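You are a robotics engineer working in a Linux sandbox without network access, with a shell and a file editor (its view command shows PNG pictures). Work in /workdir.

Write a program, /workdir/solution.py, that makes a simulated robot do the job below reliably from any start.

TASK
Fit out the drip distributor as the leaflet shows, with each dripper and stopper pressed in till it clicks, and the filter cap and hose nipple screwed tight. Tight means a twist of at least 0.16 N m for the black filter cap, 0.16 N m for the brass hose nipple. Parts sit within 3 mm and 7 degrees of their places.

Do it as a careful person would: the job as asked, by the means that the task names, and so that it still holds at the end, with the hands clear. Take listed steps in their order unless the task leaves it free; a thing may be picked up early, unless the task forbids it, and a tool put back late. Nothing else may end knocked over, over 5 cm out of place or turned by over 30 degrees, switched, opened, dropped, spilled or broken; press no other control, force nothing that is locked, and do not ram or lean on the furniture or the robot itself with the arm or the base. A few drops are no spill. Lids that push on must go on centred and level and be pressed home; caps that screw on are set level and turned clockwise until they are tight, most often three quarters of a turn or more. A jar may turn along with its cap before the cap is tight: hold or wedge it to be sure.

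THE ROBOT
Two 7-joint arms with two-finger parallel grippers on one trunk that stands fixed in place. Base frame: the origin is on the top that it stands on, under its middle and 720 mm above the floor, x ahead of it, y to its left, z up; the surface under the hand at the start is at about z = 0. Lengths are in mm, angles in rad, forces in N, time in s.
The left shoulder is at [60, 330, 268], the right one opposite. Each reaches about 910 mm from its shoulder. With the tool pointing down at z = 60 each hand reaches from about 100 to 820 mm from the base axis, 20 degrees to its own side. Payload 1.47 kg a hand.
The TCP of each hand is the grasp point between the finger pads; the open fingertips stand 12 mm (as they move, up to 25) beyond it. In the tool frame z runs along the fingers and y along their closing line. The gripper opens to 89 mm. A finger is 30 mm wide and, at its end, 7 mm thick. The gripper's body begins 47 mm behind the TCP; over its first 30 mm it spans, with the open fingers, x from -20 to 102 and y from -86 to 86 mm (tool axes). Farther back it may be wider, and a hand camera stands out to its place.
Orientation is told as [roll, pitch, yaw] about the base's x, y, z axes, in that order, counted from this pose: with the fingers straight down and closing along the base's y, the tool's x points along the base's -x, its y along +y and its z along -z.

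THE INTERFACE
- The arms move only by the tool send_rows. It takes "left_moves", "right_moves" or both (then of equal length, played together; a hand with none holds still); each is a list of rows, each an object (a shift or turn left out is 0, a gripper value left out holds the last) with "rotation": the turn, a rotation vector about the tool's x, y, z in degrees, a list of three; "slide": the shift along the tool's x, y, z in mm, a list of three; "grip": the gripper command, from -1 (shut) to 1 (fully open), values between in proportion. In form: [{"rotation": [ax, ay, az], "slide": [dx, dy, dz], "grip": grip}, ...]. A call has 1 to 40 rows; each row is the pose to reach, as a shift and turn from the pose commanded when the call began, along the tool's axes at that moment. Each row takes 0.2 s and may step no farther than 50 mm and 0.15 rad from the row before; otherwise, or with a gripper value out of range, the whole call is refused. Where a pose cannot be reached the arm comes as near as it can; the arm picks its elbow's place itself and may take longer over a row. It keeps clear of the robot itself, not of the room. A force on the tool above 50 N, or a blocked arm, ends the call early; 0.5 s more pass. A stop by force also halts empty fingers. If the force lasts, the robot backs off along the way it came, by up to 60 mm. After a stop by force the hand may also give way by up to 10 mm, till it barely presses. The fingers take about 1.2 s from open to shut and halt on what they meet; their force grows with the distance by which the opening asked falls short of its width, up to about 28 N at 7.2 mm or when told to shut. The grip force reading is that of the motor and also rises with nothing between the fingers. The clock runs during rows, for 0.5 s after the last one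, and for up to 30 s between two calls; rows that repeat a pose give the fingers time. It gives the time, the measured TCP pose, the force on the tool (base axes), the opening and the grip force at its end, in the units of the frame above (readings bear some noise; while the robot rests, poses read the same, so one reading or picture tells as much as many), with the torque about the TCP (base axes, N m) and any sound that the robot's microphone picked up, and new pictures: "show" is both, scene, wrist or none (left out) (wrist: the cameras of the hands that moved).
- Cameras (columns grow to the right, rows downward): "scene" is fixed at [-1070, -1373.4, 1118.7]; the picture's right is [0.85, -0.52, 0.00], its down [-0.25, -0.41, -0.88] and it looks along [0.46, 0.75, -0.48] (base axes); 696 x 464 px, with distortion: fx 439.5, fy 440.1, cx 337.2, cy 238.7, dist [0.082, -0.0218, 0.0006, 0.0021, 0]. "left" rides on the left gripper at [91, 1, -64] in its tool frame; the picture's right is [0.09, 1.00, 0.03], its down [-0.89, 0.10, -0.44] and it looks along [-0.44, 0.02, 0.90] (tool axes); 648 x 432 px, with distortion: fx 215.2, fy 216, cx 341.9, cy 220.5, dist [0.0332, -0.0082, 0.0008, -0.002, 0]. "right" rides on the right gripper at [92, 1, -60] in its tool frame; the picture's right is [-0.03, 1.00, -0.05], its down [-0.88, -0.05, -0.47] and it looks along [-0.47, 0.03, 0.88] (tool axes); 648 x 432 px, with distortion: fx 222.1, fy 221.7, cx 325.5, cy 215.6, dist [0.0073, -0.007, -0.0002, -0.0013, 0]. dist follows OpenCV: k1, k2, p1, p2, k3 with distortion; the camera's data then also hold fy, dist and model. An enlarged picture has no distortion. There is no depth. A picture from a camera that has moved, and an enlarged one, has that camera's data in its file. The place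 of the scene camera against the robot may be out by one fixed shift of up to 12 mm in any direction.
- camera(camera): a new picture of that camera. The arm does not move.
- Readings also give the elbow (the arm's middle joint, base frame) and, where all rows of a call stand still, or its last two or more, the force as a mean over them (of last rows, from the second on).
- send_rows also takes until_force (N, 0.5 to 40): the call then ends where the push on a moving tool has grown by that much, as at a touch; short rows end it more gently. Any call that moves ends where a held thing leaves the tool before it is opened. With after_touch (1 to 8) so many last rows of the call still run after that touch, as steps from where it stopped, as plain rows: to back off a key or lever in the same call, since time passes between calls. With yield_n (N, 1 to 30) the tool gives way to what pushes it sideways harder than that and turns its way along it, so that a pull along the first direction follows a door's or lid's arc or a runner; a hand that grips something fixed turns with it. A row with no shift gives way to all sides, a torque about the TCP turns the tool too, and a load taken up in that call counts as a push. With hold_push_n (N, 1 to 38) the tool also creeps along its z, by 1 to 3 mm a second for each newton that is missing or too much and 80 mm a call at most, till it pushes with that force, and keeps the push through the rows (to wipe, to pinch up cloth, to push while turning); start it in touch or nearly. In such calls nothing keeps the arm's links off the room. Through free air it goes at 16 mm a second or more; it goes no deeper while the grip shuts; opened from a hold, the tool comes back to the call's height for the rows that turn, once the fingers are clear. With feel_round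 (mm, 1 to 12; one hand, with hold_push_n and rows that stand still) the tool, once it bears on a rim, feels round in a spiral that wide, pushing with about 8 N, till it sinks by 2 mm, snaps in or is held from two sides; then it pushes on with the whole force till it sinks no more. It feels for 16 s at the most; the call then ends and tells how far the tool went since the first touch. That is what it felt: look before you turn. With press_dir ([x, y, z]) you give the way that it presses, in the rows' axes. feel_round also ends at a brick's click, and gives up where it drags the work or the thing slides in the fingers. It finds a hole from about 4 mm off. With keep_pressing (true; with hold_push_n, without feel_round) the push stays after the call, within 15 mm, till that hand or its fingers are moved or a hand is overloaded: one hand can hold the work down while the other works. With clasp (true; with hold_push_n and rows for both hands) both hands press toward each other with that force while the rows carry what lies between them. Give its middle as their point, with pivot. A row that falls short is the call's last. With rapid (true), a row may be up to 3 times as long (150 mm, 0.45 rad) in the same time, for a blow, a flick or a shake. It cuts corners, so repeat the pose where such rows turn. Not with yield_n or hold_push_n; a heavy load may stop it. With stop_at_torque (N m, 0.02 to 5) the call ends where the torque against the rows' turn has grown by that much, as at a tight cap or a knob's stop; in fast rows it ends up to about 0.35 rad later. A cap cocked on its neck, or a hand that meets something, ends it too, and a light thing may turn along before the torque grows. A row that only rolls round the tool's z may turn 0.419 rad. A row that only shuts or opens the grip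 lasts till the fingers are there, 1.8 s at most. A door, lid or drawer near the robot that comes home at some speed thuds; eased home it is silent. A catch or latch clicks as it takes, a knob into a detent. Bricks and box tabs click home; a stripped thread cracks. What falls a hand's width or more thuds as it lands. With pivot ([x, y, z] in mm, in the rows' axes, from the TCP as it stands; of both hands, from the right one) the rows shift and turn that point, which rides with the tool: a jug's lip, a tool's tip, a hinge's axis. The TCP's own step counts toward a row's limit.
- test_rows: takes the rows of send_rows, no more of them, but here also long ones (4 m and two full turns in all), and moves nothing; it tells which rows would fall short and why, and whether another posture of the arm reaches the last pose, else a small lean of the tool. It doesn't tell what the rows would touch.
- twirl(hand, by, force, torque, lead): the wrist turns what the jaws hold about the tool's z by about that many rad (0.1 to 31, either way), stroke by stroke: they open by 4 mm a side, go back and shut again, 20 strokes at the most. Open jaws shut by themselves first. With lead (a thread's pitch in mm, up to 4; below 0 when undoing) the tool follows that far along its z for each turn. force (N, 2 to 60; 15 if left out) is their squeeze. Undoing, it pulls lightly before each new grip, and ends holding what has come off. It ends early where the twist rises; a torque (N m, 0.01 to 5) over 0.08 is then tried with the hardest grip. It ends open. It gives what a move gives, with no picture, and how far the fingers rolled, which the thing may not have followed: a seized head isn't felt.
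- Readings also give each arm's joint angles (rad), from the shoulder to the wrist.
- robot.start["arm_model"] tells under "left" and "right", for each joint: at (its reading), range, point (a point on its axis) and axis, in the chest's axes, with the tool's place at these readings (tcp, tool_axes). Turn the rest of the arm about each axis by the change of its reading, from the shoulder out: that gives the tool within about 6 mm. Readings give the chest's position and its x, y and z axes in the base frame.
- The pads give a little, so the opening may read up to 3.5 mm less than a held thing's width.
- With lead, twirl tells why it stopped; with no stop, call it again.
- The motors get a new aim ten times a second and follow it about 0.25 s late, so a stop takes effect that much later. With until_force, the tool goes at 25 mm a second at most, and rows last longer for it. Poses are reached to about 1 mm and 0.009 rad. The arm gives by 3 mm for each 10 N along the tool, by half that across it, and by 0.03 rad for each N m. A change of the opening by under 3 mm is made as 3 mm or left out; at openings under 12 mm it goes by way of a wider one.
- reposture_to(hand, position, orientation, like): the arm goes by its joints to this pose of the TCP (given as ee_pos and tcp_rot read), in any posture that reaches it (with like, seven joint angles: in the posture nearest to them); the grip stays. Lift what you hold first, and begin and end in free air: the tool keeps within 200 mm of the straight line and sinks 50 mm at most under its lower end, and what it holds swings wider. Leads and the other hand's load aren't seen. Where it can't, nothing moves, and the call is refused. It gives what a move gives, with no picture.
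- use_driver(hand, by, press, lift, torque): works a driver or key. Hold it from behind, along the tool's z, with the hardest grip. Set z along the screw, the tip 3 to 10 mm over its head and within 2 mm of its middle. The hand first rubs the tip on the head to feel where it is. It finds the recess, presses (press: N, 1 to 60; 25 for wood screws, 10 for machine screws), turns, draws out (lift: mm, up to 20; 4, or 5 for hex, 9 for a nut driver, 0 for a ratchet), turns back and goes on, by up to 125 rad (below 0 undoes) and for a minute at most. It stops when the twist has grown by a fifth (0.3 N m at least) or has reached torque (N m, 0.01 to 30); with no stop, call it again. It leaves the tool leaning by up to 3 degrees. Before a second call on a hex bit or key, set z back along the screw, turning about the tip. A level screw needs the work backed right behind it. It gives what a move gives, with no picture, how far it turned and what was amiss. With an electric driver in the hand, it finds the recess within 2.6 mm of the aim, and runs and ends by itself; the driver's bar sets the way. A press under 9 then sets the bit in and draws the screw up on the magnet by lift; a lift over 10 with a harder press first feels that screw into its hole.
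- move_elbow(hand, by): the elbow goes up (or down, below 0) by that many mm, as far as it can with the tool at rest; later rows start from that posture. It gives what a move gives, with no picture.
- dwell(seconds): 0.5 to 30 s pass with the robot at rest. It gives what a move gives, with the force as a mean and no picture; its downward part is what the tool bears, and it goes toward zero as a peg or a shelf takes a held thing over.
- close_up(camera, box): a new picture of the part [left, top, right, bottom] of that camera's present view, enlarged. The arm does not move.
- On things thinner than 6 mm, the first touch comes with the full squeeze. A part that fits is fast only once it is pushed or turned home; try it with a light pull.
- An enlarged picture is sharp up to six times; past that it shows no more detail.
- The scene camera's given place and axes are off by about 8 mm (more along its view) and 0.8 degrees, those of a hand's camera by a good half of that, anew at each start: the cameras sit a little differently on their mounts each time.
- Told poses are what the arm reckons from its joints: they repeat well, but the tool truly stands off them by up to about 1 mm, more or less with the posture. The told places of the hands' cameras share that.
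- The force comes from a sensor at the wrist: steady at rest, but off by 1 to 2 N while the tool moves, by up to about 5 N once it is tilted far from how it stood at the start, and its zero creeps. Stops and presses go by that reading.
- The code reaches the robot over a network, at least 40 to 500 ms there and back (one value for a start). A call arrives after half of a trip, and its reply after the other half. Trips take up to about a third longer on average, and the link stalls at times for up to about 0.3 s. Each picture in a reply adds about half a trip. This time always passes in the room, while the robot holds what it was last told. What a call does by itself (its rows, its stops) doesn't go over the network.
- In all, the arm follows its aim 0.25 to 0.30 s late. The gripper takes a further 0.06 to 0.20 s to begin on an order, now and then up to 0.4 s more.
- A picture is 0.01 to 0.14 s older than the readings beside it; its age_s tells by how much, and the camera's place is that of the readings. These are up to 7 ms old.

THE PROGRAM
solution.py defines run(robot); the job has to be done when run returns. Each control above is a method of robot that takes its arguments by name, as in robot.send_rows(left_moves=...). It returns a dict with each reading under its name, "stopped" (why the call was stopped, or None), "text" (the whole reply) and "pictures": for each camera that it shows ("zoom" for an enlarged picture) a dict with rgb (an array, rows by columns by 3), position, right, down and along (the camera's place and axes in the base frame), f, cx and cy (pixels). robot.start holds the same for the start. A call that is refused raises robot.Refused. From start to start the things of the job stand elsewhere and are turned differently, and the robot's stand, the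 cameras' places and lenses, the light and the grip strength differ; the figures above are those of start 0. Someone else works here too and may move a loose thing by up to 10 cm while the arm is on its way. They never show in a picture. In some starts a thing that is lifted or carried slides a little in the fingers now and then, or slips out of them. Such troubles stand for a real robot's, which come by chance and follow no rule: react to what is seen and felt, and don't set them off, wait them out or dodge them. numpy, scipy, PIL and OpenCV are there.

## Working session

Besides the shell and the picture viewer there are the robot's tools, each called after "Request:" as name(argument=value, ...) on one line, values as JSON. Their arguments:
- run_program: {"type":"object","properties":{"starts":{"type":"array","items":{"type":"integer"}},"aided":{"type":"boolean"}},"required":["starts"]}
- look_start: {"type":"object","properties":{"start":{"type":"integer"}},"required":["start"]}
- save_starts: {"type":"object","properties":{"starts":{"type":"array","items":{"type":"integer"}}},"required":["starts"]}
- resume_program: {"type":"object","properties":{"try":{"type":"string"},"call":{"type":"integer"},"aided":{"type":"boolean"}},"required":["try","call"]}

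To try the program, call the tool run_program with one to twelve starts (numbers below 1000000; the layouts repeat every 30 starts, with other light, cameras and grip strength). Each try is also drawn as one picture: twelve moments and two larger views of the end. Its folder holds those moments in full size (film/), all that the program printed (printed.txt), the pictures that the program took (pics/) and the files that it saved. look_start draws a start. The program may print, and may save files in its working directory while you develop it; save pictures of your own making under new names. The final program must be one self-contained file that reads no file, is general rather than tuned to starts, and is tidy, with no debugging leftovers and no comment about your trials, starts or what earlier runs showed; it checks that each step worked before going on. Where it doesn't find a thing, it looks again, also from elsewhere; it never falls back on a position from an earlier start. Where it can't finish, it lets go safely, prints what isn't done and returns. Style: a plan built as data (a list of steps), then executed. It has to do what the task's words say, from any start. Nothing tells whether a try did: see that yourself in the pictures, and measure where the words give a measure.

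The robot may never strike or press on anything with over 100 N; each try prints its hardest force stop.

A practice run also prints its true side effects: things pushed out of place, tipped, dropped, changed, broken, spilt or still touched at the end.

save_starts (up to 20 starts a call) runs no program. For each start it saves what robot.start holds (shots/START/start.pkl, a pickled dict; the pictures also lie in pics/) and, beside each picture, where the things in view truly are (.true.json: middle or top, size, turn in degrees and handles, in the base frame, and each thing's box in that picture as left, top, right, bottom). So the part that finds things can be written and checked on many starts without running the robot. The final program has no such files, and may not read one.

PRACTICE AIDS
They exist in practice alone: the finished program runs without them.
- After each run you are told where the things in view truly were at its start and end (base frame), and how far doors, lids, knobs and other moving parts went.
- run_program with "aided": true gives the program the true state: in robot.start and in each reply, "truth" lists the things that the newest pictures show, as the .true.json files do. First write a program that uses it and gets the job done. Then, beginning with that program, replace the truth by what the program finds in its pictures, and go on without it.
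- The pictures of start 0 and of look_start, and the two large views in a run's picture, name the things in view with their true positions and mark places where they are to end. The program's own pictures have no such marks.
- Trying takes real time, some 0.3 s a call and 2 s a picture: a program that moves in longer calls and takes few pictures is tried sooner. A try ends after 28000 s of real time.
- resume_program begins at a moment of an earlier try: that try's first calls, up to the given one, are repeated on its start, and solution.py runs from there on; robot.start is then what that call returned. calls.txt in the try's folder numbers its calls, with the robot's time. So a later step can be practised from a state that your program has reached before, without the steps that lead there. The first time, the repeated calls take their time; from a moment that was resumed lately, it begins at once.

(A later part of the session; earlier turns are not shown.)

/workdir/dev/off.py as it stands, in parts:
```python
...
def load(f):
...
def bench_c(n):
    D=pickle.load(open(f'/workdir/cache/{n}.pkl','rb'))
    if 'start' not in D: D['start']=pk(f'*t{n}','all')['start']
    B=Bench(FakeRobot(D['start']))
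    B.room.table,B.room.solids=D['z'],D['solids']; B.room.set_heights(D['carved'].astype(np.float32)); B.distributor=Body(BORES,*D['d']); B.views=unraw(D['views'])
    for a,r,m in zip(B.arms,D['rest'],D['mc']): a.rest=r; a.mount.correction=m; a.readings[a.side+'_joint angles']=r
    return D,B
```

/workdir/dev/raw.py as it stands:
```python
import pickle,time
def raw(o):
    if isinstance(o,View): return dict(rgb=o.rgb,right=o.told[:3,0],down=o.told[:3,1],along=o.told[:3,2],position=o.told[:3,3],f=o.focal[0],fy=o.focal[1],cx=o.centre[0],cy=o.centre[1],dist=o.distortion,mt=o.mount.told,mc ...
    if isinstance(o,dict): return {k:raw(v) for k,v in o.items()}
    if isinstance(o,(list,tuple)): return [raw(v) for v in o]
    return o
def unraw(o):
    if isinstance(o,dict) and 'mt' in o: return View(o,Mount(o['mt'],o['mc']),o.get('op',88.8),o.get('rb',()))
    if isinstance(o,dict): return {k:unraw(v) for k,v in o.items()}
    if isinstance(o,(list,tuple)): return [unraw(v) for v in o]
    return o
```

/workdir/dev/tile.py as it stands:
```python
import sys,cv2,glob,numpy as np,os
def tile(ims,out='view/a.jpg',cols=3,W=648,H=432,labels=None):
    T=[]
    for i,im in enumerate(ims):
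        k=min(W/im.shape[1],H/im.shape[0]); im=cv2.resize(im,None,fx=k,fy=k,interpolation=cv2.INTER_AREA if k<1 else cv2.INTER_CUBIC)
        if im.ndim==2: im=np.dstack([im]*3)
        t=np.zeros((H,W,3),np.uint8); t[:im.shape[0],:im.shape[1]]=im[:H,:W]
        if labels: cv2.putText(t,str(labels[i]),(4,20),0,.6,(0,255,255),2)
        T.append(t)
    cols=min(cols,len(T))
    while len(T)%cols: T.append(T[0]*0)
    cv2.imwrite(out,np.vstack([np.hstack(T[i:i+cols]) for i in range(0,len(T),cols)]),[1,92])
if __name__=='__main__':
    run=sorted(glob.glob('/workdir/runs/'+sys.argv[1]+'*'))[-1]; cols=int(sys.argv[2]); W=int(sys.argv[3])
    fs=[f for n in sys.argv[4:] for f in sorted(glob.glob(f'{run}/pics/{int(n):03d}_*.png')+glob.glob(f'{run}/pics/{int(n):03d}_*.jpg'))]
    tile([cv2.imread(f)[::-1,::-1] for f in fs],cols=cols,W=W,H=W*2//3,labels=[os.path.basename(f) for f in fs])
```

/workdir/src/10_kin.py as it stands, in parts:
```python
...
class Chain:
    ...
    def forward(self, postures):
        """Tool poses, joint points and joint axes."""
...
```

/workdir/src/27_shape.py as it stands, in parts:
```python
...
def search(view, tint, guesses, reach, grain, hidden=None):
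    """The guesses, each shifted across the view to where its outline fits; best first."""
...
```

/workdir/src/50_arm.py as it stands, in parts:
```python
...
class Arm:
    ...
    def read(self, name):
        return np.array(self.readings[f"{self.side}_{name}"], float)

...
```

```bash
cd /workdir && ls runs | tail -8; cat solution.py | tail -60; grep -rh "joints allow" runs/*/printed.txt | tail -3
```

```text
027_start32
027_start34
027_start36
027_start39
027_start46
027_start55
028_start30
029_start30
    return result


def shifted(frame, by):
    return pose(frame[:3, :3], frame[:3, 3] + by)


def to_base(frame, points):
    return points @ frame[:3, :3].T + frame[:3, 3]


def to_local(frame, points):
    return (points - frame[:3, 3]) @ frame[:3, :3]


def turn(vector):
    return Rotation.from_rotvec(vector).as_matrix()


def direction(heading, elevation=0.0):
    """Unit vector for a compass heading and an elevation, both in degrees."""
    h, e = np.radians([heading, elevation])
    return np.array([np.cos(h) * np.cos(e), np.sin(h) * np.cos(e), np.sin(e)])


def heading_of(vector):
    return float(np.degrees(np.arctan2(vector[1], vector[0])))


def elevation_of(vector):
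    return float(np.degrees(np.arctan2(vector[2], norm(vector[:2]))))


def attitude(heading, lean=0.0):
    """Tool axes with the camera's side toward `heading`; a positive lean raises the camera."""
    return turn(UP * np.radians(heading)) @ turn([0, -np.radians(lean), 0]) @ np.diag([1.0, -1, -1])


def frame_along(axis, position):
    """A frame with z along `axis` and a level x."""
    x = direction(heading_of(axis) + 90)
    return pose(np.column_stack([x, np.cross(axis, x), axis]), position)


def run(robot):
    L=[robot.start]; S='left'
    def go(rows,**k): L.append(robot.send_rows(**{S+'_moves':rows},**k)); return L[-1]
    def show(t,r):
        c=[(np.round(t['centre'],1).tolist(),t.get('tilt'),t.get('yaw',t.get('turn'))) for t in r.get('truth',[]) if 'filter cap' in t['name']]
        print(t,r.get('clock'),r[S+'_ee_pos'],round(r[S+'_tcp_rot'][2],2),r[S+'_width'],r[S+'_contact_force'],r[S+'_torque'],(r['stopped'] or '')[:70],c if t=='o' else '')
    g=2*(44+9)/88.8-1; n=0
    for i in range(13):
        go([{'grip':-1}])
        r=go([{'rotation':[0,0,a],'slide':[0,0,3.3*a/360]} for a in range(8,121,8)],stop_at_torque=.3); show('t',r)
        go([{'grip':g}])
        y0=robot.start[S+'_tcp_rot'][2]; d=np.degrees((L[-1][S+'_tcp_rot'][2]-y0+np.pi)%(2*np.pi)-np.pi)
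        q=go([{'rotation':[0,0,d*k/6]} for k in range(1,7)],show='wrist')
        if i%3==0 or r['stopped']: show('o',q)
        n+=bool(r['stopped'])
        if n>2: break
{'until_force': 8, 'yield_n': 2} 255.6 [282.5, 464.4, 111.3] [-0.021 -0.262 -2.613] [-0.4, 0.3, 0.3] [0.03, -0.1, 0.03] ["left joints allow a turn about the tool's z of: [4.014, -4.014]", "stopped in row 3 (left hand): the force on the tool changed by as much as was asked; the commanded pose now lies on the row's line, as far along as the tool got"]
{'until_force': 8, 'yield_n': 2} 256.8 [282.5, 464.4, 111.2] [-0.021 -0.262 -2.613] [-0.4, 0.3, 0.9] [0.01, -0.06, 0.03] ["left joints allow a turn about the tool's z of: [4.014, -4.014]", "stopped in row 3 (left hand): the force on the tool changed by as much as was asked; the commanded pose now lies on the row's line, as far along as the tool got"]
{'until_force': 8, 'yield_n': 2} 258.0 [282.4, 464.4, 110.8] [-0.021 -0.262 -2.613] [-0.5, 0.3, 0.6] [0.01, -0.1, 0.04] ["left joints allow a turn about the tool's z of: [4.014, -4.014]", "stopped in row 3 (left hand): the force on the tool changed by as much as was asked; the commanded pose now lies on the row's line, as far along as the tool got"]
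```

```bash
cd /workdir && cat src/30_map.py src/20_cam.py; cat dev/off.py dev/t14.py dev/t6.py
```

```text
# ---------------------------------------------------------------- what stands on the table

MAP_LOW, MAP_HIGH, MAP_STEP = np.array([-160.0, -1080.0]), np.array([760.0, 1080.0]), 2.0
TALLEST = 295.0
LEAFLETS_FROM = 370.0  # beyond this x, what is tall is a leaflet that leans away from the robot


def unhidden(view):
    """The pixels of a view that the robot itself does not cover."""
    mask = hand_mask(view, view.opening, grow=5.0).astype(np.uint8)
    around = unit(np.array([d for d in itertools.product((-1.0, 0, 1), repeat=3) if any(d)]))
    for *centre, radius in view.robot:
        if to_local(view.pose, np.array(centre))[2] > radius + 25:
            fill_hull(mask, view.project(centre + (radius + 4) * around))
    return np.pad(mask[2:-2, 2:-2] == 0, 2)


def local_mean(image, mask, size):
    """The mean of a colour image over the masked cells nearby; 0 where there are none."""
    sums = np.dstack([image * mask[..., None], mask]).astype(np.float32)
    sums = cv2.blur(cv2.blur(sums, (size, size)), (size, size))
    return sums[..., :3] / (sums[..., 3:] + 1e-4)


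def laid_flat(view, image, level, widest=1.25):
    """An image of a view laid on a level of the map, and the cells that it really shows."""
    grid = level_grid(MAP_LOW + 1.5 * MAP_STEP, MAP_HIGH, 4 * MAP_STEP, level)
    slant = norm(grid[..., :2] - view.pose[:2, 3]) / (view.pose[2, 3] - level)
    both = cv2.resize(np.dstack([view.project(grid), slant]).astype(np.float32), None, fx=4, fy=4)
    shown = sample(unhidden(view).astype(np.float32), both[..., :2]) > 0.9
    return sample(image, both[..., :2]), shown & (both[..., 2] < widest)


def likeness(views, table):
    """For each view a map of how well its pattern agrees with that of some other view."""
    patterns, best = [], []
    for view in views:
        pattern = np.multiply(*laid_flat(view, texture(view), table))
        spread = np.sqrt(blurred(pattern ** 2, 3.5) + 0.01)
        patterns.append(np.clip(np.round(40 * np.array([pattern, spread])), -127, 127).astype(np.int8))
        best.append(np.zeros(pattern.shape, np.float16))
    for a, b in itertools.combinations(range(len(views)), 2):
        if 75 < norm(views[a].pose[:3, 3] - views[b].pose[:3, 3]) < 700:
            product, spread = patterns[a].astype(np.float32) * patterns[b]
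            alike = blurred(product, 3.5) / spread
            alike = np.minimum(alike, cv2.blur(alike, (25, 25)) + 0.25).astype(np.float16)
            best[a], best[b] = np.maximum(best[a], alike), np.maximum(best[b], alike)
    return best


def bare_table(views, table):
    """For each view two maps: where it shows bare table, and where it shows something else."""
    compared = sum(laid_flat(view, view.rgb, table)[1] for view in views) > 1
    for view, alike in zip(views, likeness(views, table)):
        colour, visible = laid_flat(view, np.log(blurred(view.rgb, 0.6) + 10), table)
        sure = morphed((alike > 0.72) & visible, cv2.MORPH_OPEN, 7) > 0
        hue = colour - colour.mean(axis=2, keepdims=True)
        for limit in (0.16, 0.09):
            sure &= norm(hue - local_mean(hue, sure, 71)) < limit
        patches = ndimage.label(sure)[0]
        sure &= (np.bincount(patches.ravel()) > 900)[patches]
        odd = colour - local_mean(colour, sure, 17)
        light = odd.mean(axis=2)
        usual = (norm(odd - light[..., None]) < 0.06) & (light < 0.13) & (light > -0.35)
        bare = morphed(usual & visible, cv2.MORPH_CLOSE, 3)
        bare = morphed(bare, cv2.MORPH_OPEN, 5)
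        yield bare, (1 - bare) * visible * compared


def carve_heights(views, table):
    """A map of how high things may stand: space before bare table is free."""
    maps = [(view.pose[:3, 3], cv2.merge([m.astype(np.uint8) for m in pair]))
            for view, pair in zip(views, bare_table(views, table))]
    heights = np.zeros(maps[0][1].shape[:2], np.float32)
    for height in np.arange(5, TALLEST + 1, 5):
        votes = 0
        for eye, both in maps:
            gain = (eye[2] - table) / (eye[2] - table - height)
            row, column = (eye[:2] - MAP_LOW) / MAP_STEP * (1 - gain)
            votes += cv2.warpAffine(both, np.array([[gain, 0, column], [0, gain, row]]),
                                    heights.shape[::-1], flags=cv2.WARP_INVERSE_MAP)
        borne = heights >= height - 10 if height > 10 else votes[..., 1] >= 2
        heights[borne & (votes[..., 0] <= votes[..., 1] // 4)] = height
    x = np.arange(MAP_LOW[0], MAP_HIGH[0], MAP_STEP)[:, None]
    beside_the_robot = np.maximum(3 * x - 150, 30) * (x > -40)
    return morphed(morphed(np.minimum(heights, beside_the_robot), cv2.MORPH_OPEN, 3), cv2.MORPH_CLOSE, 5)


def with_leaflets(heights):
    """Give the leaflets their true slope and their overhanging sides, which carving misses."""
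    first = int((LEAFLETS_FROM - MAP_LOW[0]) / MAP_STEP)
    near, far = heights[:first], heights[first:].copy()
    broad = morphed(morphed(near > 240, cv2.MORPH_OPEN, 25), cv2.MORPH_DILATE, 45)
    lines = [cv2.line(np.zeros((61, 141), np.uint8), (0, 30 - d), (140, 30 + d), 1)
             for d in range(-30, 31, 5)]
    long = np.any([cv2.morphologyEx((far > 30).astype(np.uint8), cv2.MORPH_OPEN, line,
                                    borderValue=0) for line in lines], axis=0)
    ceiling, floor = near[-1] + 10, np.zeros(far.shape[1])
    for row, line in enumerate(far):
        ceiling = np.minimum(ndimage.maximum_filter1d(ceiling, 1 + 2 * (row % 2)) + 3.6, line + 10)
        floor = ndimage.maximum_filter1d(floor, 1 if row % 4 else 3)
        floor = np.maximum(floor + 3.4 * (floor > 0), 4 * long[row])
        line[:] = np.minimum(np.maximum(np.minimum(line, ceiling), floor), TALLEST)
    return np.vstack([np.maximum(near, TALLEST * broad), far])


# ---------------------------------------------------------------- cameras

class View:
    """One picture of a hand camera, with its lens and its corrected place."""

    def __init__(self, picture, mount, opening=FULL_OPENING, robot=()):
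        self.rgb = np.ascontiguousarray(picture["rgb"])
        self.size = np.array(self.rgb.shape[1::-1])
        axes = np.column_stack([picture[key] for key in ("right", "down", "along")])
        self.told = pose(Rotation.from_matrix(axes).as_matrix(), picture["position"])
        self.focal = np.array([picture["f"], picture.get("fy", picture["f"])])
        self.centre = np.array([picture["cx"], picture["cy"]])
        self.distortion = np.array(picture.get("dist", np.zeros(5)))
        self.mount, self.opening, self.robot = mount, opening, robot

    @property
    def pose(self):
        return self.told @ self.mount.correction

    @property
    def tool(self):
        return self.told @ np.linalg.inv(self.mount.told)

    def _distort(self, flat):
        if not self.distortion.any():
            return flat
        k1, k2, p1, p2, k3 = self.distortion
        x, y = flat[..., 0], flat[..., 1]
        r2 = np.minimum(x * x + y * y, 4.0)
        gain = 1 + r2 * (k1 + r2 * (k2 + r2 * k3))
        return np.stack([x * gain + 2 * p1 * x * y + p2 * (r2 + 2 * x * x),
                         y * gain + 2 * p2 * x * y + p1 * (r2 + 2 * y * y)], axis=-1)

    def project(self, points):
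        local = to_local(self.pose, points)
        flat = np.clip(local[..., :2] / np.maximum(local[..., 2:], 1e-3), -5, 5)
        return self._distort(flat) * self.focal + self.centre

    def bearings(self, pixels):
        """Unit rays through pixels, in the camera's own axes."""
        flat = seen = (np.asarray(pixels, float) - self.centre) / self.focal
        for _ in range(6):
            flat = flat + seen - self._distort(flat)
        return unit(np.concatenate([flat, np.ones_like(flat[..., :1])], axis=-1))

    def on_level(self, pixels, z):
        """Where the rays through pixels meet the level z."""
        eye, rays = self.pose[:3, 3], self.bearings(pixels) @ self.pose[:3, :3].T
        return eye + rays * (z - eye[2]) / np.minimum(rays[..., 2:], -1e-3)

    def shows(self, points, border=0):
        pixels = self.project(points)
        return ((pixels >= border) & (pixels <= self.size - 1 - border)).all(axis=-1)

    def pixels_per_mm(self, point):
        return self.focal[0] / max(to_local(self.pose, point)[2], 1.0)


@dataclass
class Mount:
    """A camera's place on its hand as told, and the correction found for it."""
    told: np.ndarray = None
    correction: np.ndarray = field(default_factory=pose)


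def sample(image, pixels):
    """Bilinear samples of an image at a two-dimensional array of pixels."""
    return cv2.remap(image, pixels.astype(np.float32), None, cv2.INTER_LINEAR,
                     borderMode=cv2.BORDER_REPLICATE)


def blurred(image, sigma):
    return cv2.GaussianBlur(image.astype(np.float32), (0, 0), sigma)


def morphed(image, operation, size):
    disc = cv2.getStructuringElement(cv2.MORPH_ELLIPSE, (size, size))
    return cv2.morphologyEx(image.astype(np.float32), operation, disc)


import sys,glob,pickle,time,os,types
sys.path.insert(0,'/workdir/dev')
_src=''.join(open(f).read() for f in sorted(glob.glob('/workdir/src/*.py')))
open(f'/tmp/sol_{os.getpid()}.py','w').write(_src)
S=types.ModuleType('sol'); sys.modules['sol']=S; exec(compile(_src,f'/tmp/sol_{os.getpid()}.py','exec'),S.__dict__)
globals().update({k:v for k,v in S.__dict__.items() if not k.startswith('__')})
from tile import tile
np.set_printoptions(precision=2,suppress=True,linewidth=170)
def surveys(): return sorted(glob.glob('/workdir/runs/*/survey.pkl'),key=sno)
def sno(f): return int(f.split('_start')[1].split('/')[0])
def load(f):
    if isinstance(f,int): f=[g for g in surveys() if sno(g)==f][-1]
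    D=pickle.load(open(f,'rb')); st=D['start']; D['mount']={}; D['no']=sno(f)
    for s in('left','right'):
        m=Mount(); v=View(st['pictures'][s],m)
        m.told=np.linalg.inv(pose(Rotation.from_euler('xyz',st[s+'_tcp_rot']).as_matrix()@attitude(180),st[s+'_ee_pos']))@v.told
        D['mount'][s]=m; D['wide'][s]=[View(p,m) for p in D['wide'][s]]; D['finger'][s]=[View(p,m) for p in D['finger'][s]]
    D['zoom']=[(t,View(p,D['mount'][s])) for s,t,p in D['zoom']]
    D['table']=np.median([t['centre'][2]-t['size'][2]/2 for t in D['truth'] if t.get('tilt')==0 and 'dripper' not in t['name'] and 'stopper' not in t['name']])
    return D
def draw(marks,verts=None,im=None,gam=1):
    im=(255*(marks.view.rgb[:,:,::-1]/255.)**gam).astype('uint8') if im is None else im
    for p in marks.pixels: cv2.circle(im,tuple(np.round(p).astype(int).tolist()),1,(0,0,255),-1)
    if verts is not None:
        for p in marks.pixels+marks.misfit(verts)[:,None]*marks.normals: cv2.circle(im,tuple(np.round(p).astype(int).tolist()),1,(0,255,0),-1)
    return im

def cal(f):
    D=load(f); c=f'/tmp/cal_{D["no"]}.pkl'
    if not os.path.exists(c):
        for s in('left','right'): calibrate(D['wide'][s])
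        pickle.dump(({s:D['mount'][s].correction for s in('left','right')},table_height(D['wide']['left']+D['wide']['right'])),open(c,'wb'))
    C,D['z']=pickle.load(open(c,'rb'))
    for s in C: D['mount'][s].correction=C[s]
    ch=[Chain(D['start'],s) for s in('left','right')]
    for s in C:
        for v,q in zip(D['wide'][s],D['post'][s]):
            b=[c.balls(np.array(p),hand_balls(88.8,[91,0,-62])) for c,p in zip(ch,q)]
            v.robot=np.vstack([MAST,ch[0].column,ch[1].column]+[x[0] for y in b for x in y[:2]]+[b[s=='left'][2][0]])
    D['views']=D['wide']['left']+D['wide']['right']
    return D
exec(open('/workdir/dev/raw.py').read())
def pk(pat,name): return unraw(pickle.load(open(sorted(glob.glob(f'/workdir/runs/{pat}/{name}.pkl'))[-1],'rb')))
def bgr(v,g=.7): return (255*(v.rgb[:,:,::-1]/255.)**g).astype('uint8')
def hmap(H): return cv2.applyColorMap((np.sqrt(np.clip(H,0,300)/300)*255).astype('uint8'),cv2.COLORMAP_TURBO)[::-1,::-1].copy()
def over(v,*bodies,im=None):
    im=bgr(v).copy() if im is None else im
    for b,c in zip(bodies,((0,255,0),(0,0,255),(255,0,255))):
        if b is not None:
            for p in b.outline(v).pixels: cv2.circle(im,tuple(np.round(p).astype(int).tolist()),1,c,-1)
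    return im
KINDS={'red dripper':RED,'green dripper':GREEN,'blue dripper':BLUE,'white stopper':WHITE,'brass hose nipple':NIPPLE,'mesh filter':FILTER,'black filter cap':CAP}
def alls(): return sorted({sno(f):f for f in sorted(glob.glob('/workdir/runs/*/all.pkl'))})
def room_of(n):
    D=pk(f'*t{n}','all'); R=Room(); R.table=D['z']; c=f'/tmp/carve{n}.npy'
    if not os.path.exists(c): np.save(c,carve_heights(D['views'],D['z']))
    R.carved=np.load(c)
    for y in(330,-330): R.solids+=[np.array([60,y,0])+p for p in (lathe((14, 65)), slab((-95, -50), (-42, 42), 55), slab((-86, 81), (-65.5, 65.5), 0))]
    for y in(330,-330): R.stands|=footprint(np.array([60,y,0])+np.vstack(STAND),MAP_STEP)
    R.add_solid(Body(HOUSING,*D['d'])); R.add_solid(Body(RACK,*D['r'])); return D,R
class FakeRobot:
    class Refused(Exception): pass
    def __init__(s,start): s.start=start
def bench_of(n,cls=None):
    D,R=room_of(n); B=(cls or Bench)(FakeRobot(D['start'])); B.room.__dict__.update(R.__dict__); B.views=D['views']; B.distributor=Body(BORES,*D['d'])
    for a,r,m in zip(B.arms,D['rest'],D['mc']): a.rest=r; a.mount.correction=m; a.readings[a.side+'_joint angles']=r
    return D,B
def bench_c(n):
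    D=pickle.load(open(f'/workdir/cache/{n}.pkl','rb'))
    if 'start' not in D: D['start']=pk(f'*t{n}','all')['start']
    B=Bench(FakeRobot(D['start']))
    B.room.table,B.room.solids=D['z'],D['solids']; B.room.set_heights(D['carved'].astype(np.float32)); B.distributor=Body(BORES,*D['d']); B.views=unraw(D['views'])
    for a,r,m in zip(B.arms,D['rest'],D['mc']): a.rest=r; a.mount.correction=m; a.readings[a.side+'_joint angles']=r
    return D,B
exec(open('/workdir/dev/off.py').read())
for n in alls():
    D,R=room_of(n); sc=D['d'][1]; c=D['d'][0][:3,3]; out=[]
    for name,k in KINDS.items():
        P=sorted([(s*(1 if abs(p[1]-c[1])<520 else .3),p) for s,p in likely_places(k,D['views'],R,sc)],key=lambda x:-x[0])
        T=[np.array(t['centre']) for t,_,_ in D['parts'] if t['name']==name]
        rk=[next((i for i,(s,p) in enumerate(P) if norm((p-t)[:2])<16),None) for t in T]
        out.append(name.split()[0]+':'+','.join(str(r) if r is not None else f'-{t[:2]}{map_at(morphed(R.loose, cv2.MORPH_OPEN, 31),t)}' for r,t in zip(rk,T)))
    print(n,*out)
exec(open('dev/off.py').read())
ST={};FP=[]
def crop(V,p):
    v=min([v for v in V if v.shows(p,30) and unhidden(v)[tuple(v.project(p).astype(int)[::-1])]] or V,key=lambda v:norm(v.pose[:3,3]-p)); return cv2.getRectSubPix(bgr(v,1),(60,60),tuple(v.project(p).tolist()))
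for n in (list(map(int,sys.argv[1:])) or alls()):
    D,R=room_of(n); sc=D['d'][1]; c=D['d'][0][:3,3]; out=[]
    for name,k in KINDS.items():
        P=sorted([(s,p) for s,p in likely_places(k,D['views'],R,sc) if abs(p[1]-c[1])<560],key=lambda x:-x[0])
        T=[np.array(t['centre']) for t,_,_ in D['parts'] if t['name']==name]
        if k in(WHITE,CAP): FP.extend((f'{n} {name[:3]} {s:.2f} '+('T' if min(norm((p-t)[:2]) for t in T)<16 else ''),crop(D['views'],p)) for s,p in P[:6 if k is WHITE else 3])
        out.append(name.split()[0]+':'+','.join(str(next((i for i,(s,p) in enumerate(P) if norm((p-t)[:2])<16),'-')) for t in T))
    print(n,*out)
    for t,Z,W in D['parts']:
        k=KINDS[t['name']]; t0=time.time(); b=identify(k,Z,np.array(t['centre'])+[6,-5,4],sc,D['z'])
        if b is None: print('   MISS',t['name'],t['centre'],t['tilt']); continue
        V=b.vertices; e=b.point([0,0,(k.head+k.foot)/2])-t['centre']; dt=90-elevation_of(b.axis)-t['tilt']
        g=refine(b,[colour_sight(v,None) for v in Z],(4,4,4,15,15,15,5),(.7,.5))
        ST.setdefault(t['name'],[]).append([b.match,max(stands_out(k,b,v) for v in Z),*e,dt,V[:,2].min()-D['z'],g.scale/sc,time.time()-t0])
        if norm(e)>3 or abs(dt)>5 or b.match<.7: print('   ',t['name'],t['centre'],t['tilt'],e,round(dt),round(b.match,2))
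for k,v in ST.items(): print(k[:9],np.min(v,0)[:2],np.mean(v,0),np.std(v,0)[2:7])
tile([f[1] for f in FP],cols=12,W=160,H=130,labels=[f[0] for f in FP])
```

```bash
cd /workdir && cat runs/029_start30/printed.txt | cut -c1-260; grep -rh "joints allow" runs/*/printed.txt runs/*/log.txt | grep -o "joints allow[^]]*]" | sort | uniq -c | sort -rn | head; python - <<'E'
import pickle
D=pickle.load(open('/workdir/cache/30.pkl','rb')) if False else None
E
grep -h -A14 "STEP hose" runs/027_start32/log.txt | head -40; grep -h twirl runs/027*/log.txt | cut -c1-300 | head -30
```

```text
t 444.4 [303.8, -275.3, 95.4] 0.78 44.4 [2.5, -3.1, 1.5] [-0.09, -0.09, 0.02]  
o 448.2 [303.3, -274.8, 94.1] 2.88 53.5 [0.0, -0.3, 0.0] [0.03, 0.0, 0.03]  [([304.0, -276.0, 80.0], 0, -11.0)]
t 454.0 [304.0, -275.3, 93.3] 0.78 43.9 [2.3, -2.4, 0.0] [-0.02, -0.15, 0.05]  
t 463.2 [304.1, -274.9, 92.6] 0.78 43.9 [1.7, -1.3, -0.1] [-0.03, -0.21, -0.01]  
t 472.5 [303.8, -275.3, 91.8] 0.78 43.9 [0.6, -4.0, 0.9] [0.11, 0.01, 0.05]  
o 476.4 [303.3, -274.8, 91.4] 2.87 53.3 [-0.1, -0.4, -0.2] [0.04, -0.02, 0.01]  [([304.0, -276.0, 77.0], 0, -12.0)]
t 482.5 [303.9, -275.3, 90.5] 0.78 43.9 [2.1, -6.6, -0.4] [0.22, 0.09, 0.06]  
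t 492.1 [303.8, -275.2, 89.2] 0.79 43.9 [1.5, -4.9, -0.4] [-0.05, -0.25, 0.05]  
t 502.0 [304.0, -275.6, 87.8] 0.78 43.9 [0.3, -4.6, -0.1] [0.07, -0.02, 0.05]  
o 505.8 [303.1, -275.0, 87.8] 2.87 53.3 [-0.2, -0.2, -0.3] [0.02, -0.04, 0.02]  [([304.0, -276.0, 74.0], 0, -12.0)]
t 511.9 [303.7, -275.6, 87.2] 0.78 43.9 [-0.6, -3.8, 1.0] [0.03, -0.03, 0.04]  
t 521.4 [303.6, -275.5, 85.9] 0.78 43.9 [0.9, -5.6, -0.1] [0.1, 0.04, 0.05]  
t 530.1 [303.5, -275.4, 85.3] 1.88 43.9 [0.4, -1.4, 0.1] [0.02, 0.01, -0.28] stopped in row 8 (left hand): the torque grew by the amount asked; the 
o 533.3 [303.4, -275.4, 85.4] 2.88 52.8 [0.2, -0.3, -0.1] [0.03, 0.03, 0.03]  [([304.0, -276.0, 71.0], 0, 53.0)]
t 536.7 [304.0, -275.8, 85.6] 2.83 43.2 [0.7, -0.7, 0.0] [-0.04, -0.01, -0.25] stopped in row 2 (left hand): the torque grew by the amount asked; the 
o 540.1 [303.9, -275.7, 85.4] 2.87 53.3 [0.0, -0.3, 0.1] [0.04, 0.0, 0.02]  [([304.0, -276.0, 71.0], 0, 56.0)]
t 543.5 [304.5, -275.8, 85.4] 2.78 43.2 [1.5, -2.0, -0.1] [0.15, -0.07, -0.25] stopped in row 3 (left hand): the torque grew by the amount asked; the 
o 547.1 [304.0, -276.2, 85.0] 2.87 53.3 [0.0, -0.5, -0.2] [0.05, 0.01, 0.02]  [([304.0, -276.0, 71.0], 0, 56.0)]
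      5 joints allow a turn about the tool's z of: [4.014, -4.014]
      1 joints allow a turn about the tool's z of: [5.061, -1.92]
      1 joints allow a turn about the tool's z of: [1.745, -6.283]
      1 joints allow a turn about the tool's z of: [0.349, 0.0]
      1 joints allow a turn about the tool's z of: [0.0, 0.0]
      1 joints allow a turn about the tool's z of: [0.0, -0.349]
      1 joints allow a turn about the tool's z of": [1.745, -6.283]
      1 joints allow a turn about the tool's z of", 'chest position', 'chest axes', 'pictures', 'arm_model']
11 STEP hose nipple at the inlet
26 identify hose nipple [402.  458.   13.4] [400.5 459.    9.4] h-105 e0 m0.92 #1
26  choose left 5.17 direct phi-45 skew0 play16
37   hover [ 0.7 -1.1 -0. ] [ 0.   0.  -0.3] m0.92 s0.61 #2
44   took -0.2
44   hand [-0.2 -0.3  0.2] [ 0.2  0.6 -0.2] m0.96 s0.66 #3
48 TROUBLE reposture_to was refused: it found no way there; nothing moved
50 TROUBLE reposture_to was refused: it found no way there; nothing moved
58   hand [-0.1 -0.2  0. ] [ 0.2  0.6 -0.2] m0.86 s0.61 #4
58   seat [0. 0. 0.] #5
64   touch 4 [-0.3 -0.6 11. ]
73   over left 45 0
96   twirl [241.5 501.9  77. ] -119 ['fingers rolled: 6.004', 'strokes: 3']
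124   twirl [241.3 501.5  75.4] -103 ['fingers rolled: 6.004', 'strokes: 3']
152   twirl [241.2 502.   73.6] -87 ['fingers rolled: 6.004', 'strokes: 3']
171   twirl [ 252.8 -247.6   80.8] 106 ['fingers rolled: 6.004', 'strokes: 3']
200   twirl [ 253.2 -248.1   79.4] 123 ['fingers rolled: 6.004', 'strokes: 4']
230   twirl [ 253.3 -247.5   76.9] 139 ['fingers rolled: 6.004', 'strokes: 4']
259   twirl [ 253.4 -247.1   75.1] 61 ['fingers rolled: 5.009', 'strokes: 4', 'stopped: the twist at the wrist rose to the torque asked for']
259   STOP twirl the twist at the wrist rose to the torque asked for [ 0.5 -0.2  0.5]
461   twirl [ 303.2 -275.3   95.5] -179 ['fingers rolled: 6.004', 'strokes: 3']
490   twirl [ 303.9 -275.9   95.9] -163 ['fingers rolled: 6.004', 'strokes: 3']
520   twirl [ 304.  -275.4   95.9] -148 ['fingers rolled: 6.004', 'strokes: 3']
550   twirl [ 302.6 -275.8   95.8] -132 ['fingers rolled: 6.004', 'strokes: 4']
581   twirl [ 303.1 -276.2   97.1] -116 ['fingers rolled: 6.004', 'strokes: 4']
611   twirl [ 302.2 -276.7   98.3] -100 ['fingers rolled: 6.004', 'strokes: 4']
642   twirl [ 302.2 -276.7  100.8] -84 ['fingers rolled: 6.004', 'strokes: 4']
96   twirl [241.5 501.9  77. ] -119 ['fingers rolled: 6.004', 'strokes: 3']
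124   twirl [241.3 501.5  75.4] -103 ['fingers rolled: 6.004', 'strokes: 3']
152   twirl [241.2 502.   73.6] -87 ['fingers rolled: 6.004', 'strokes: 3']
181   twirl [241.1 501.3  72. ] -71 ['fingers rolled: 6.004', 'strokes: 3']
204   twirl [240.4 501.3  71.4] 20 ['fingers rolled: 1.082', 'strokes: 3', 'stopped: the twist at the wrist rose to the torque asked for']
204   STOP twirl the twist at the wrist rose to the torque asked for [-0.5 -0.4  0.6]
366   twirl [285.6 467.5  88.5] -89 ['fingers rolled: 6.004', 'strokes: 3']
395   twirl [285.7 467.4  85.9] -73 ['fingers rolled: 6.004', 'strokes: 3']
441   twirl [285.8 467.9  83.4] -14 ['fingers rolled: 5.271', 'strokes: 6', 'stopped: the twist at the wrist rose to the torque asked for']
441   STOP twirl the twist at the wrist rose to the torque asked for [-0.3  0.   0.7]
118   twirl [221.  463.5  69.6] 121 ['fingers rolled: 6.004', 'strokes: 3']
156   twirl [220.9 463.4  70.8] 151 ['fingers rolled: 6.004', 'strokes: 3']
184   twirl [221.1 463.2  69.5] 168 ['fingers rolled: 6.004', 'strokes: 3']
215   twirl [220.3 464.3  70.2] 91 ['fingers rolled: 6.004', 'strokes: 3']
253   twirl [220.9 463.6  69.2] 151 ['fingers rolled: 6.004', 'strokes: 3']
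276   twirl [220.9 463.1  69.6] -114 ['fingers rolled: 1.466', 'strokes: 3', 'stopped: the twist at the wrist rose to the torque asked for']
276   STOP twirl the twist at the wrist rose to the torque asked for [-0.1  0.3 -0.3]
456   twirl [264.4 431.1  81.7] 76 ['fingers rolled: 6.004', 'strokes: 4']
```

```bash
cd /workdir && python - <<'E'
exec(open('dev/off.py').read())
D,B=bench_c(30)
st=D['start']
for s in('left','right'):
    print(np.array(st['arm_model'][s]['range']).T, st[s+'_joint angles'],[ (k,v) for k,v in st.items() if 'allow' in k])
a=B.arms[0]
T,P,A=a.chain.forward(a.posture); print(T[0],P[0,6],A[0,6])
E
cat dev/cache.py; grep -rh "fall short\|falls short\|fell short" runs/*/printed.txt | cut -c1-400 | sort | uniq | head
```

```text
[[-3.05 -2.02 -3.05 -0.05 -3.05 -1.66 -3.05]
 [ 3.05  2.06  3.05  3.16  3.05  3.11  3.05]] [0.838, 0.131, 0.059, 1.665, -0.007, 1.346, -2.243] []
[[-3.05 -2.02 -3.05 -0.05 -3.05 -1.66 -3.05]
 [ 3.05  2.06  3.05  3.16  3.05  3.11  3.05]] [-1.466, -0.267, -0.075, 2.115, -0.021, 1.292, 1.609] []
[[  0.82   0.57   0.   330.16]
 [  0.57  -0.82   0.   519.41]
 [ -0.    -0.    -1.   440.  ]
 [  0.     0.     0.     1.  ]] [330.15 519.48 589.8 ] [-0. -0.  1.]
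import glob,os,re
np.set_printoptions(precision=1,suppress=True,linewidth=170)
def cached(B,robot):
    for f in sorted(glob.glob('/workdir/cache/*.pkl')):
        D=pickle.load(open(f,'rb'))
        if abs(D['f']-robot.start['pictures']['left']['f'])<1e-6: break
    else: return False
    B.room.table,B.room.solids=D['z'],D['solids']; B.room.set_heights(D['carved'].astype(np.float32)); B.distributor=Body(BORES,*D['d']); B.views=unraw(D['views'])
    for a,r,m in zip(B.arms,D['rest'],D['mc']): a.rest=r; a.mount.correction=m; a.move(shifted(a.tool,UP*max(0,400-a.tool[2,3])),40)
    for a in sorted(B.arms,key=lambda a:-a.outward*a.tool[1,3]): a.travel(a.rest)
    B.D=D; return True
    raise Trouble(f"the {self.side} hand fell short: {reply['stopped'] or 'out of reach'}")
<run_path>.Trouble: the right hand fell short: out of reach
Stopped: the right hand fell short: out of reach. Not done: red dripper at the front port 3, red dripper at the back port 4, blue dripper at the front port 1, blue dripper at the front port 4, green dripper at the back port 2, white stopper at the front port 2, white stopper at the back port 3.
['left hand would fall short: row 1, 2, 3, 4, 5, 6 (row 1: joint 5, 7 at its end (1 is at the shoulder); short by 1.0 mm and 0.524 rad; another posture of the arm reaches the last pose)']
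{'stopped': None, 'text': "left hand would fall short: row 2 (row 2: the arm would meet the robot's body; short by 218.0 mm and 0.0 rad; another posture of the arm reaches the last pose)", 'left hand would fall short': "row 2 (row 2: the arm would meet the robot's body; short by 218.0 mm and 0.0 rad; another posture of the arm reaches the last pose)", 'pictures': {}}
```

```bash
cd /workdir && grep -n "push\|HEARD\|height\|over\|STEP\|TROUB" runs/027_start36/log.txt | tail -50 | cut -c1-200
```

```text
2:10 STEP hose nipple at the inlet
5:35   hover [-0.3  0.3 -0. ] [0.  0.  1.6] m0.63 s-0.00 #2
6:43 TROUBLE the fingers missed the hose nipple
10:81   hover [-0.2 -0.7  0.1] [0.  0.  0.4] m0.96 s0.57 #5
13:93 TROUBLE reposture_to was refused: it found no way there; nothing moved
18:140   hover [-0.  -0.4 -0.1] [0. 0. 0.] m0.90 s0.44 #8
21:150 TROUBLE reposture_to was refused: it found no way there; nothing moved
25:177   over left -150 0
32:334   over left -75 0
34:337   height 0.13
35:339 STEP mesh filter at the well
38:387   hover [-1.3  0.9 -0. ] [ 0.  0. -0.] m0.92 s0.40 #13
45:434   over left -75 0
47:437   height 0.55
48:439 STEP filter cap at the well
52:495   hover [ 0.1 -1.1  0. ] [ 0.  0. -0.] m0.75 s0.48 #19
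58:526   over left -45 0
64:646   over left -165 0
66:649   height 0.35
67:651 STEP red dripper at the back port 1
70:684   hover [ 0.3  0.4 -0. ] [-0. -0.  0.] m0.70 s0.82 #24
72:691 TROUBLE the right hand fell short: stopped in row 2 (right hand): the force on the tool passed its limit at 50 N (the readings are from after the stop); the c
73:701   HEARD thud send_rows
77:726   hover [ 0.7  1.2 -0.1] [0.  0.  0.1] m0.87 s0.86 #27
84:779   hover [-0.1 -0.4 -0.1] [0. 0. 0.] m0.87 s0.76 #30
87:790 TROUBLE reposture_to was refused: it found no way there; nothing moved
88:790 TROUBLE reposture_to was refused: it found no way there; nothing moved
92:810   push 9 {'feel_round': 4} [ 277.6 -231.7   70.1] [0.2 0.  1.7] [-0.1, 0.5, -7.8]
93:812   push 14 {} [ 278.  -232.    69.8] [-3.5  5.1 11.4] None
94:815   push 22 {} [ 278.  -232.1   69.5] [-7.1  9.6 17.6] None
96:827   over left -15 -12
98:830   height 2.24
99:833   push 26 {} [ 266.1 -236.4   93.9] [-4.8  7.4 22.5] None
100:835   push 32 {} [ 268.2 -238.3   93. ] [-5.5  8.2 28.4] None
101:837   push 38 {} [ 269.4 -240.1   91.6] [-6.9  9.1 35.3] None
102:840   push 38 {} [ 269.4 -240.2   91.5] [-6.9  9.4 35.6] None
103:847   over left -15 -12
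105:850   height 2.14
106:852   push 26 {} [ 266.5 -236.1   93.9] [-5.   8.3 23.6] None
107:855   push 32 {} [ 267.6 -237.1   93.5] [-5.6  9.4 29.5] None
108:857   push 38 {} [ 270.  -239.9   91.9] [-6.3  8.5 34.2] None
109:860   push 38 {} [ 270.2 -240.3   91.4] [-6.9 10.1 36.5] None
110:862   HEARD snap send_rows
```

```bash
cd /workdir && python - <<'E'
import glob,re,numpy as np
for d in sorted(glob.glob('runs/0[12]*/log.txt')):
    phi=None; out=[]
    for l in open(d):
        if 'choose' in l: phi=l.split('phi')[1].split()[0]
        if ' over ' in l: phi='o'+l.split()[-1]
        if 'push' in l and '{}' in l:
            f=np.array(re.findall(r'\[([^\]]*)\]',l)[1].split(),float)
            if l.split()[2] in('14','26') : out.append(f'{phi}:{np.degrees(np.arctan2(np.hypot(*f[:2]),f[2])):.0f}')
    if out: print(d[5:17],*out)
E
```

```text
020_start39/ -37:27 -45:34 -37:16 o0:7
020_start42/ -37:15 o0:27 65:16 65:5 o0:24 -37:16 -45:21 o12:12 -30:23 o-12:20 -37:16 o0:22
021_start39/ 75:9 75:6 -37:16 o0:8 -30:28
021_start55/ -45:18 75:35
027_start32/ -30:19 -30:24 -37:26 o0:25 -30:16 -45:13 -30:20 -30:9 o-12:17 -37:35 o0:29
027_start34/ 65:29 -37:33 -45:21 o0:27 o0:26 57:15 -30:22 -45:19 o0:27 -37:19 o-12:20 -37:24
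027_start36/ -30:28 o-12:21 o-12:22
027_start39/ -30:29 -45:23 -37:15 o0:11 -30:10 -37:23 -30:19 -30:19 o0:10
027_start46/ 57:11 57:9 o0:8 -45:30 o0:12
027_start55/ 50:21 65:37
```

```bash
cd /workdir && for n in 32 34 39; do grep "push\|HEARD\|height\|over \|STEP\|touch" runs/027_start$n/log.txt | grep -v hover | sed -n '/STEP red/,$p' | cut -c1-110 | head -42; done
```

```text
454 STEP red dripper at the back port 1
523   touch 3 [-0.2  0.2  4.2]
584   touch 4 [-0.1 -0.2 11.9]
587   push 9 {'feel_round': 4} [292.1 385.8  69.4] [-0.7 -0.2  2.2] [-0.2, -0.9, -7.9]
590   push 14 {} [292.2 385.1  68.3] [-1.8  3.6 11.4] None
592   HEARD snap send_rows
592   push 22 {} [292.2 385.2  67.1] [-0.4 10.9 16.1] None
597 STEP red dripper at the front port 3
639   touch 3 [ 0.5 -0.   3.5]
695   touch 4 [-0.1  0.1  5. ]
697   push 14 {} [256.8 302.7  69.9] [-4.5 -4.5 14.2] None
699   HEARD snap send_rows
699   push 22 {} [256.8 302.9  68.8] [-8.7 -3.9 20.7] None
705 STEP red dripper at the back port 4
878   touch 4 [0.3 0.2 5.5]
880   push 14 {} [308.5 263.4  68.5] [-4.2 -4.3 12.3] None
882   push 22 {} [308.8 263.5  68.2] [-7.1 -6.8 19.2] None
894   over right 30 0
897   touch 3 [-0.4  0.7 10. ]
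897   height 1.04
900   push 26 {} [288.5 270.7  96.1] [ -4.7 -11.3  26.6] None
902   push 32 {} [288.9 270.9  96. ] [ -5.8 -14.7  32.3] None
904   HEARD snap send_rows
904   push 38 {} [288.4 270.8  95.4] [ -6.8 -17.3  37.4] None
908 STEP blue dripper at the front port 1
966   touch 3 [0.3 0.1 4.4]
1032   touch 4 [-0.1  0.7  5. ]
1034   push 14 {} [255.9 390.2  69. ] [-3.6  0.7 12.7] None
1036   HEARD snap send_rows
1036   push 22 {} [255.7 390.1  68. ] [-5.   5.1 18.1] None
1043 STEP blue dripper at the front port 4
1106   touch 4 [-0.  -0.3 12.5]
1109   push 9 {'feel_round': 4} [249.  246.7  68.7] [-0.3 -1.2  1.5] [0.1, -1.0, -8.2]
1111   push 14 {} [249.4 246.   67.8] [-2.7 -1.7 14. ] None
1114   HEARD snap send_rows
1114   push 22 {} [249.  245.9  66.5] [-3.4  0.7 20.7] None
1119 STEP green dripper at the back port 2
1167   touch 3 [0.1 0.1 4.5]
1248   touch 3 [-0.6 -0.1  4.4]
1308   touch 4 [ 0.1  1.2 12.7]
1315   push 9 {'feel_round': 4} [303.7 346.   68.9] [ 0.  -0.5  1.3] [-0.3, -2.5, -8.9]
1317   push 14 {} [304.  345.8  68.3] [-3.8 -3.2 13.3] None
545 STEP red dripper at the back port 1
605   touch 4 [-0.3  0.4 12.4]
611   push 9 {'feel_round': 4} [286.2 352.   58.3] [-0.8  0.   2.3] [0.1, -2.9, -8.7]
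613   push 14 {} [286.6 351.8  57.5] [-3.8 -6.9 14.2] None
615   HEARD snap send_rows
615   push 22 {} [286.1 352.4  56.5] [-5.5 -8.7 22.5] None
621 STEP red dripper at the front port 3
683   touch 3 [0.2 0.6 6.5]
742   touch 4 [-0.8  0.1  4. ]
744   push 14 {} [241.9 274.4  63.6] [-6.4 -3.6 11.4] None
746   HEARD snap send_rows
746   push 22 {} [241.8 274.4  62.2] [-9.8 -8.5 18.6] None
752 STEP red dripper at the back port 4
808   touch 4 [ 0.3  0.7 13.3]
826   push 9 {'feel_round': 4} [281.8 218.4  62.2] [-3.9 -5.4  7.7] [0.3, 0.2, -1.1]
828   push 14 {} [282.1 218.3  61.9] [-5.3 -2.3 15.3] None
831   push 22 {} [282.2 218.2  61.7] [-5.7 -1.7 19.2] None
854   over right -60 0
856   touch 3 [ 0.5  0.4 11.1]
856   height 2.11
859   push 26 {} [267.4 235.8  90.3] [ -5.2 -12.1  25.4] None
861   push 32 {} [267.4 236.   90.1] [ -6.7 -16.8  33.7] None
863   push 38 {} [267.3 236.   89.9] [ -7.1 -18.2  37.6] None
866   push 38 {} [267.2 236.1  89.8] [ -7.1 -18.2  37.8] None
872   over right -60 0
875   touch 3 [-0.3 -0.2 11. ]
875   height 2.01
877   push 26 {} [267.8 235.6  90.3] [ -3.9 -11.8  26. ] None
879   push 32 {} [267.7 235.6  90.2] [ -5.4 -15.7  32.6] None
881   push 38 {} [267.6 235.7  90. ] [ -7.5 -18.8  39.1] None
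884   HEARD snap send_rows
884   push 38 {} [267.5 235.3  89. ] [ -6.1 -17.2  37.7] None
887 STEP blue dripper at the front port 1
951   touch 3 [ 0.1 -0.2  3.7]
1042   touch 4 [-0.1  0.4 11.3]
1056   push 9 {'feel_round': 4} [233.1 354.9  68. ] [-0.7  0.3  1.6] [0.6, -1.7, -0.6]
1058   push 14 {} [233.3 354.4  66.9] [-3.3 -1.9 14.4] None
1060   HEARD snap send_rows
1060   push 22 {} [233.4 354.7  65.9] [-4.6 -4.3 23. ] None
1066 STEP blue dripper at the front port 4
1142   touch 3 [ 0.9 -0.   2.2]
1194   touch 4 [ 0.2  0.2 13. ]
523 STEP red dripper at the back port 1
576   touch 3 [-0.2  0.3  4.4]
630   touch 4 [-0.  -0.3  4.6]
632   push 14 {} [ 267.7 -241.6   66.3] [-3.9  5.5 12. ] None
634   HEARD snap send_rows
634   push 22 {} [ 267.7 -241.6   65.4] [-7.9 10.2 17.8] None
640 STEP red dripper at the front port 3
691   touch 4 [-0.5  0.2  5.2]
693   HEARD snap send_rows
693   push 14 {} [ 221.8 -337.2   63.2] [-3.5  3.3 11.3] None
698 STEP red dripper at the back port 4
735   touch 4 [ 0.2  0.1 12.2]
742   push 9 {'feel_round': 4} [ 246.6 -371.6   76.9] [ 1.2 -0.7 -0.4] [-3.1, 1.6, -8.2]
744   push 14 {} [ 247.1 -371.9   76.6] [-2.7  1.3 11.3] None
746   push 22 {} [ 247.3 -372.    76.5] [-5.9  2.6 18.5] None
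761   over right 105 0
764   touch 3 [-0.2 -0.1 10.6]
764   height 1.59
766   HEARD snap send_rows
766   push 26 {} [ 246.3 -372.2   89.7] [-5.2  1.1 26.6] None
768 STEP blue dripper at the front port 1
810   touch 3 [-0.2 -0.4  4.7]
866   touch 4 [ 0.4 -1.2 13. ]
870   push 9 {'feel_round': 4} [ 210.3 -221.3   66.2] [ 0.4 -0.8  1.5] [0.1, 1.6, -8.1]
872   push 14 {} [ 210.3 -220.8   65.3] [-1.7 -1.3 12.5] None
874   HEARD snap send_rows
874   push 22 {} [ 210.4 -221.2   64. ] [-2.7 -4.2 19.7] None
879 STEP blue dripper at the front port 4
922   touch 3 [ 0.4 -0.1  4. ]
965   touch 4 [ 0.1 -0.1  6.2]
967   push 14 {} [ 224.5 -370.3   65.4] [-4.9 -0.7 11.9] None
969   HEARD snap send_rows
969   push 22 {} [ 224.1 -369.9   64.2] [-7.7 -2.1 20.4] None
974 STEP green dripper at the back port 2
1007   touch 3 [ 0.8 -0.6  3.8]
1060   touch 4 [-0.3  0.2  4.5]
1062   push 14 {} [ 266.9 -279.7   66.6] [-3.2 -1.7 10.7] None
1065   HEARD snap send_rows
1065   push 22 {} [ 266.8 -279.8   65.4] [-6.9  0.1 15.8] None
1070 STEP white stopper at the front port 2
1135   touch 3 [0.3 0.4 4.1]
1188   touch 4 [ 0.4 -0.1 12.8]
```

```bash
cd /workdir && python - <<'E'
import glob,re,numpy as np,collections
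H=collections.defaultdict(list); I=collections.defaultdict(list)
for d in sorted(glob.glob('runs/02*/log.txt')):
    k=None
    for l in open(d):
        if 'STEP' in l: k=' '.join(l.split()[2:4])
        m=re.search(r'hover .* m([\d.]+) s(-?[\d.]+)',l)
        if m: H[k].append((float(m[2]),float(m[1])))
        m=re.search(r'identify .* e(-?\d+) m([\d.]+)',l)
        if m: I[k].append((float(m[2]),int(m[1]),d[5:8]+d[14:16]))
for k in H: print(k,len(H[k]),sorted(H[k])[:8]); print('    ',sorted(I[k])[:8]); print('     odd',sorted(x for x in I[k] if abs(x[1])>8 and not(x[1]==90 and 'filter' in k))[:12])
E
```

```text
hose nipple 29 [(-0.0, 0.63), (0.34, 0.82), (0.35, 0.82), (0.35, 0.88), (0.39, 0.97), (0.42, 0.92), (0.44, 0.9), (0.5, 0.93)]
     [(0.78, 87, '02134'), (0.83, 0, '02746'), (0.84, 0, '02146'), (0.89, 0, '02155'), (0.9, -88, '02034'), (0.91, 0, '02230'), (0.91, 0, '02730'), (0.91, 0, '02746')]
     odd [(0.78, 87, '02134'), (0.9, -88, '02034'), (0.92, 89, '02034'), (0.92, 89, '02134'), (0.93, 89, '02034'), (0.94, 89, '02034'), (0.94, 89, '02034'), (0.95, 89, '02034')]
mesh filter 14 [(0.07, 0.83), (0.09, 0.85), (0.3, 0.9), (0.31, 0.89), (0.34, 0.91), (0.35, 0.97), (0.4, 0.92), (0.52, 0.97)]
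     [(0.7, 90, '02146'), (0.71, 90, '02746'), (0.84, 86, '02136'), (0.86, 88, '02136'), (0.9, 88, '02132'), (0.9, 88, '02132'), (0.94, 90, '02730'), (0.94, 90, '02736')]
     odd [(0.84, 86, '02136'), (0.86, 88, '02136'), (0.9, 88, '02132'), (0.9, 88, '02132')]
filter cap 12 [(0.24, 0.79), (0.25, 0.75), (0.28, 0.75), (0.3, 0.78), (0.34, 0.88), (0.36, 0.83), (0.37, 0.79), (0.38, 0.68)]
     [(0.72, 1, '02730'), (0.81, 90, '02734'), (0.82, 90, '02042'), (0.86, 90, '02146'), (0.86, 90, '02730'), (0.86, 90, '02755'), (0.88, 90, '02736'), (0.89, 90, '02039')]
     odd []
red dripper 56 [(-0.0, 0.7), (0.0, 0.8), (0.14, 0.59), (0.42, 0.9), (0.59, 0.91), (0.6, 0.56), (0.68, 0.99), (0.69, 0.91)]
     [(0.7, -35, '02755'), (0.72, -44, '02139'), (0.75, 0, '02739'), (0.76, 0, '02039'), (0.84, -62, '02746'), (0.85, -76, '02746'), (0.86, -62, '02746'), (0.92, 31, '02746')]
     odd [(0.7, -35, '02755'), (0.72, -44, '02139'), (0.84, -62, '02746'), (0.85, -76, '02746'), (0.86, -62, '02746'), (0.92, 31, '02746'), (0.93, 67, '02146'), (0.94, 67, '02746'), (0.94, 68, '02146'), (0.94, 68, '02146'), (0.95, 67, '02146'), (0.95, 67, '02746')]
blue dripper 33 [(-0.0, 0.67), (0.81, 1.0), (0.84, 0.92), (0.84, 0.92), (0.84, 1.0), (0.86, 0.93), (0.87, 0.97), (0.89, 0.93)]
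     [(0.96, 0, '02732'), (0.97, 0, '02042'), (0.97, 0, '02042'), (0.98, 0, '02139'), (0.98, 0, '02139'), (0.98, 0, '02734'), (0.99, 0, '02042'), (0.99, 0, '02042')]
     odd [(1.0, 31, '02734')]
green dripper 7 [(0.36, 0.99), (0.42, 0.97), (0.46, 0.83), (0.46, 0.96), (0.48, 0.82), (0.55, 0.95), (0.63, 0.92)]
     [(0.94, 0, '02732'), (0.96, 0, '02732'), (0.97, 0, '02042'), (0.98, 0, '02732'), (0.98, 0, '02732'), (0.98, 0, '02739'), (0.98, 0, '02739'), (1.0, 0, '02734')]
     odd []
white stopper 17 [(0.57, 0.95), (0.67, 0.92), (0.67, 1.0), (0.69, 1.0), (0.69, 1.0), (0.74, 0.97), (0.75, 0.99), (0.77, 1.0)]
     [(0.93, 90, '02734'), (0.94, 0, '02734'), (0.94, 0, '02739'), (0.97, 0, '02042'), (0.97, 0, '02739'), (0.99, 0, '02042'), (0.99, 0, '02732'), (0.99, 0, '02734')]
     odd [(0.93, 90, '02734')]
```

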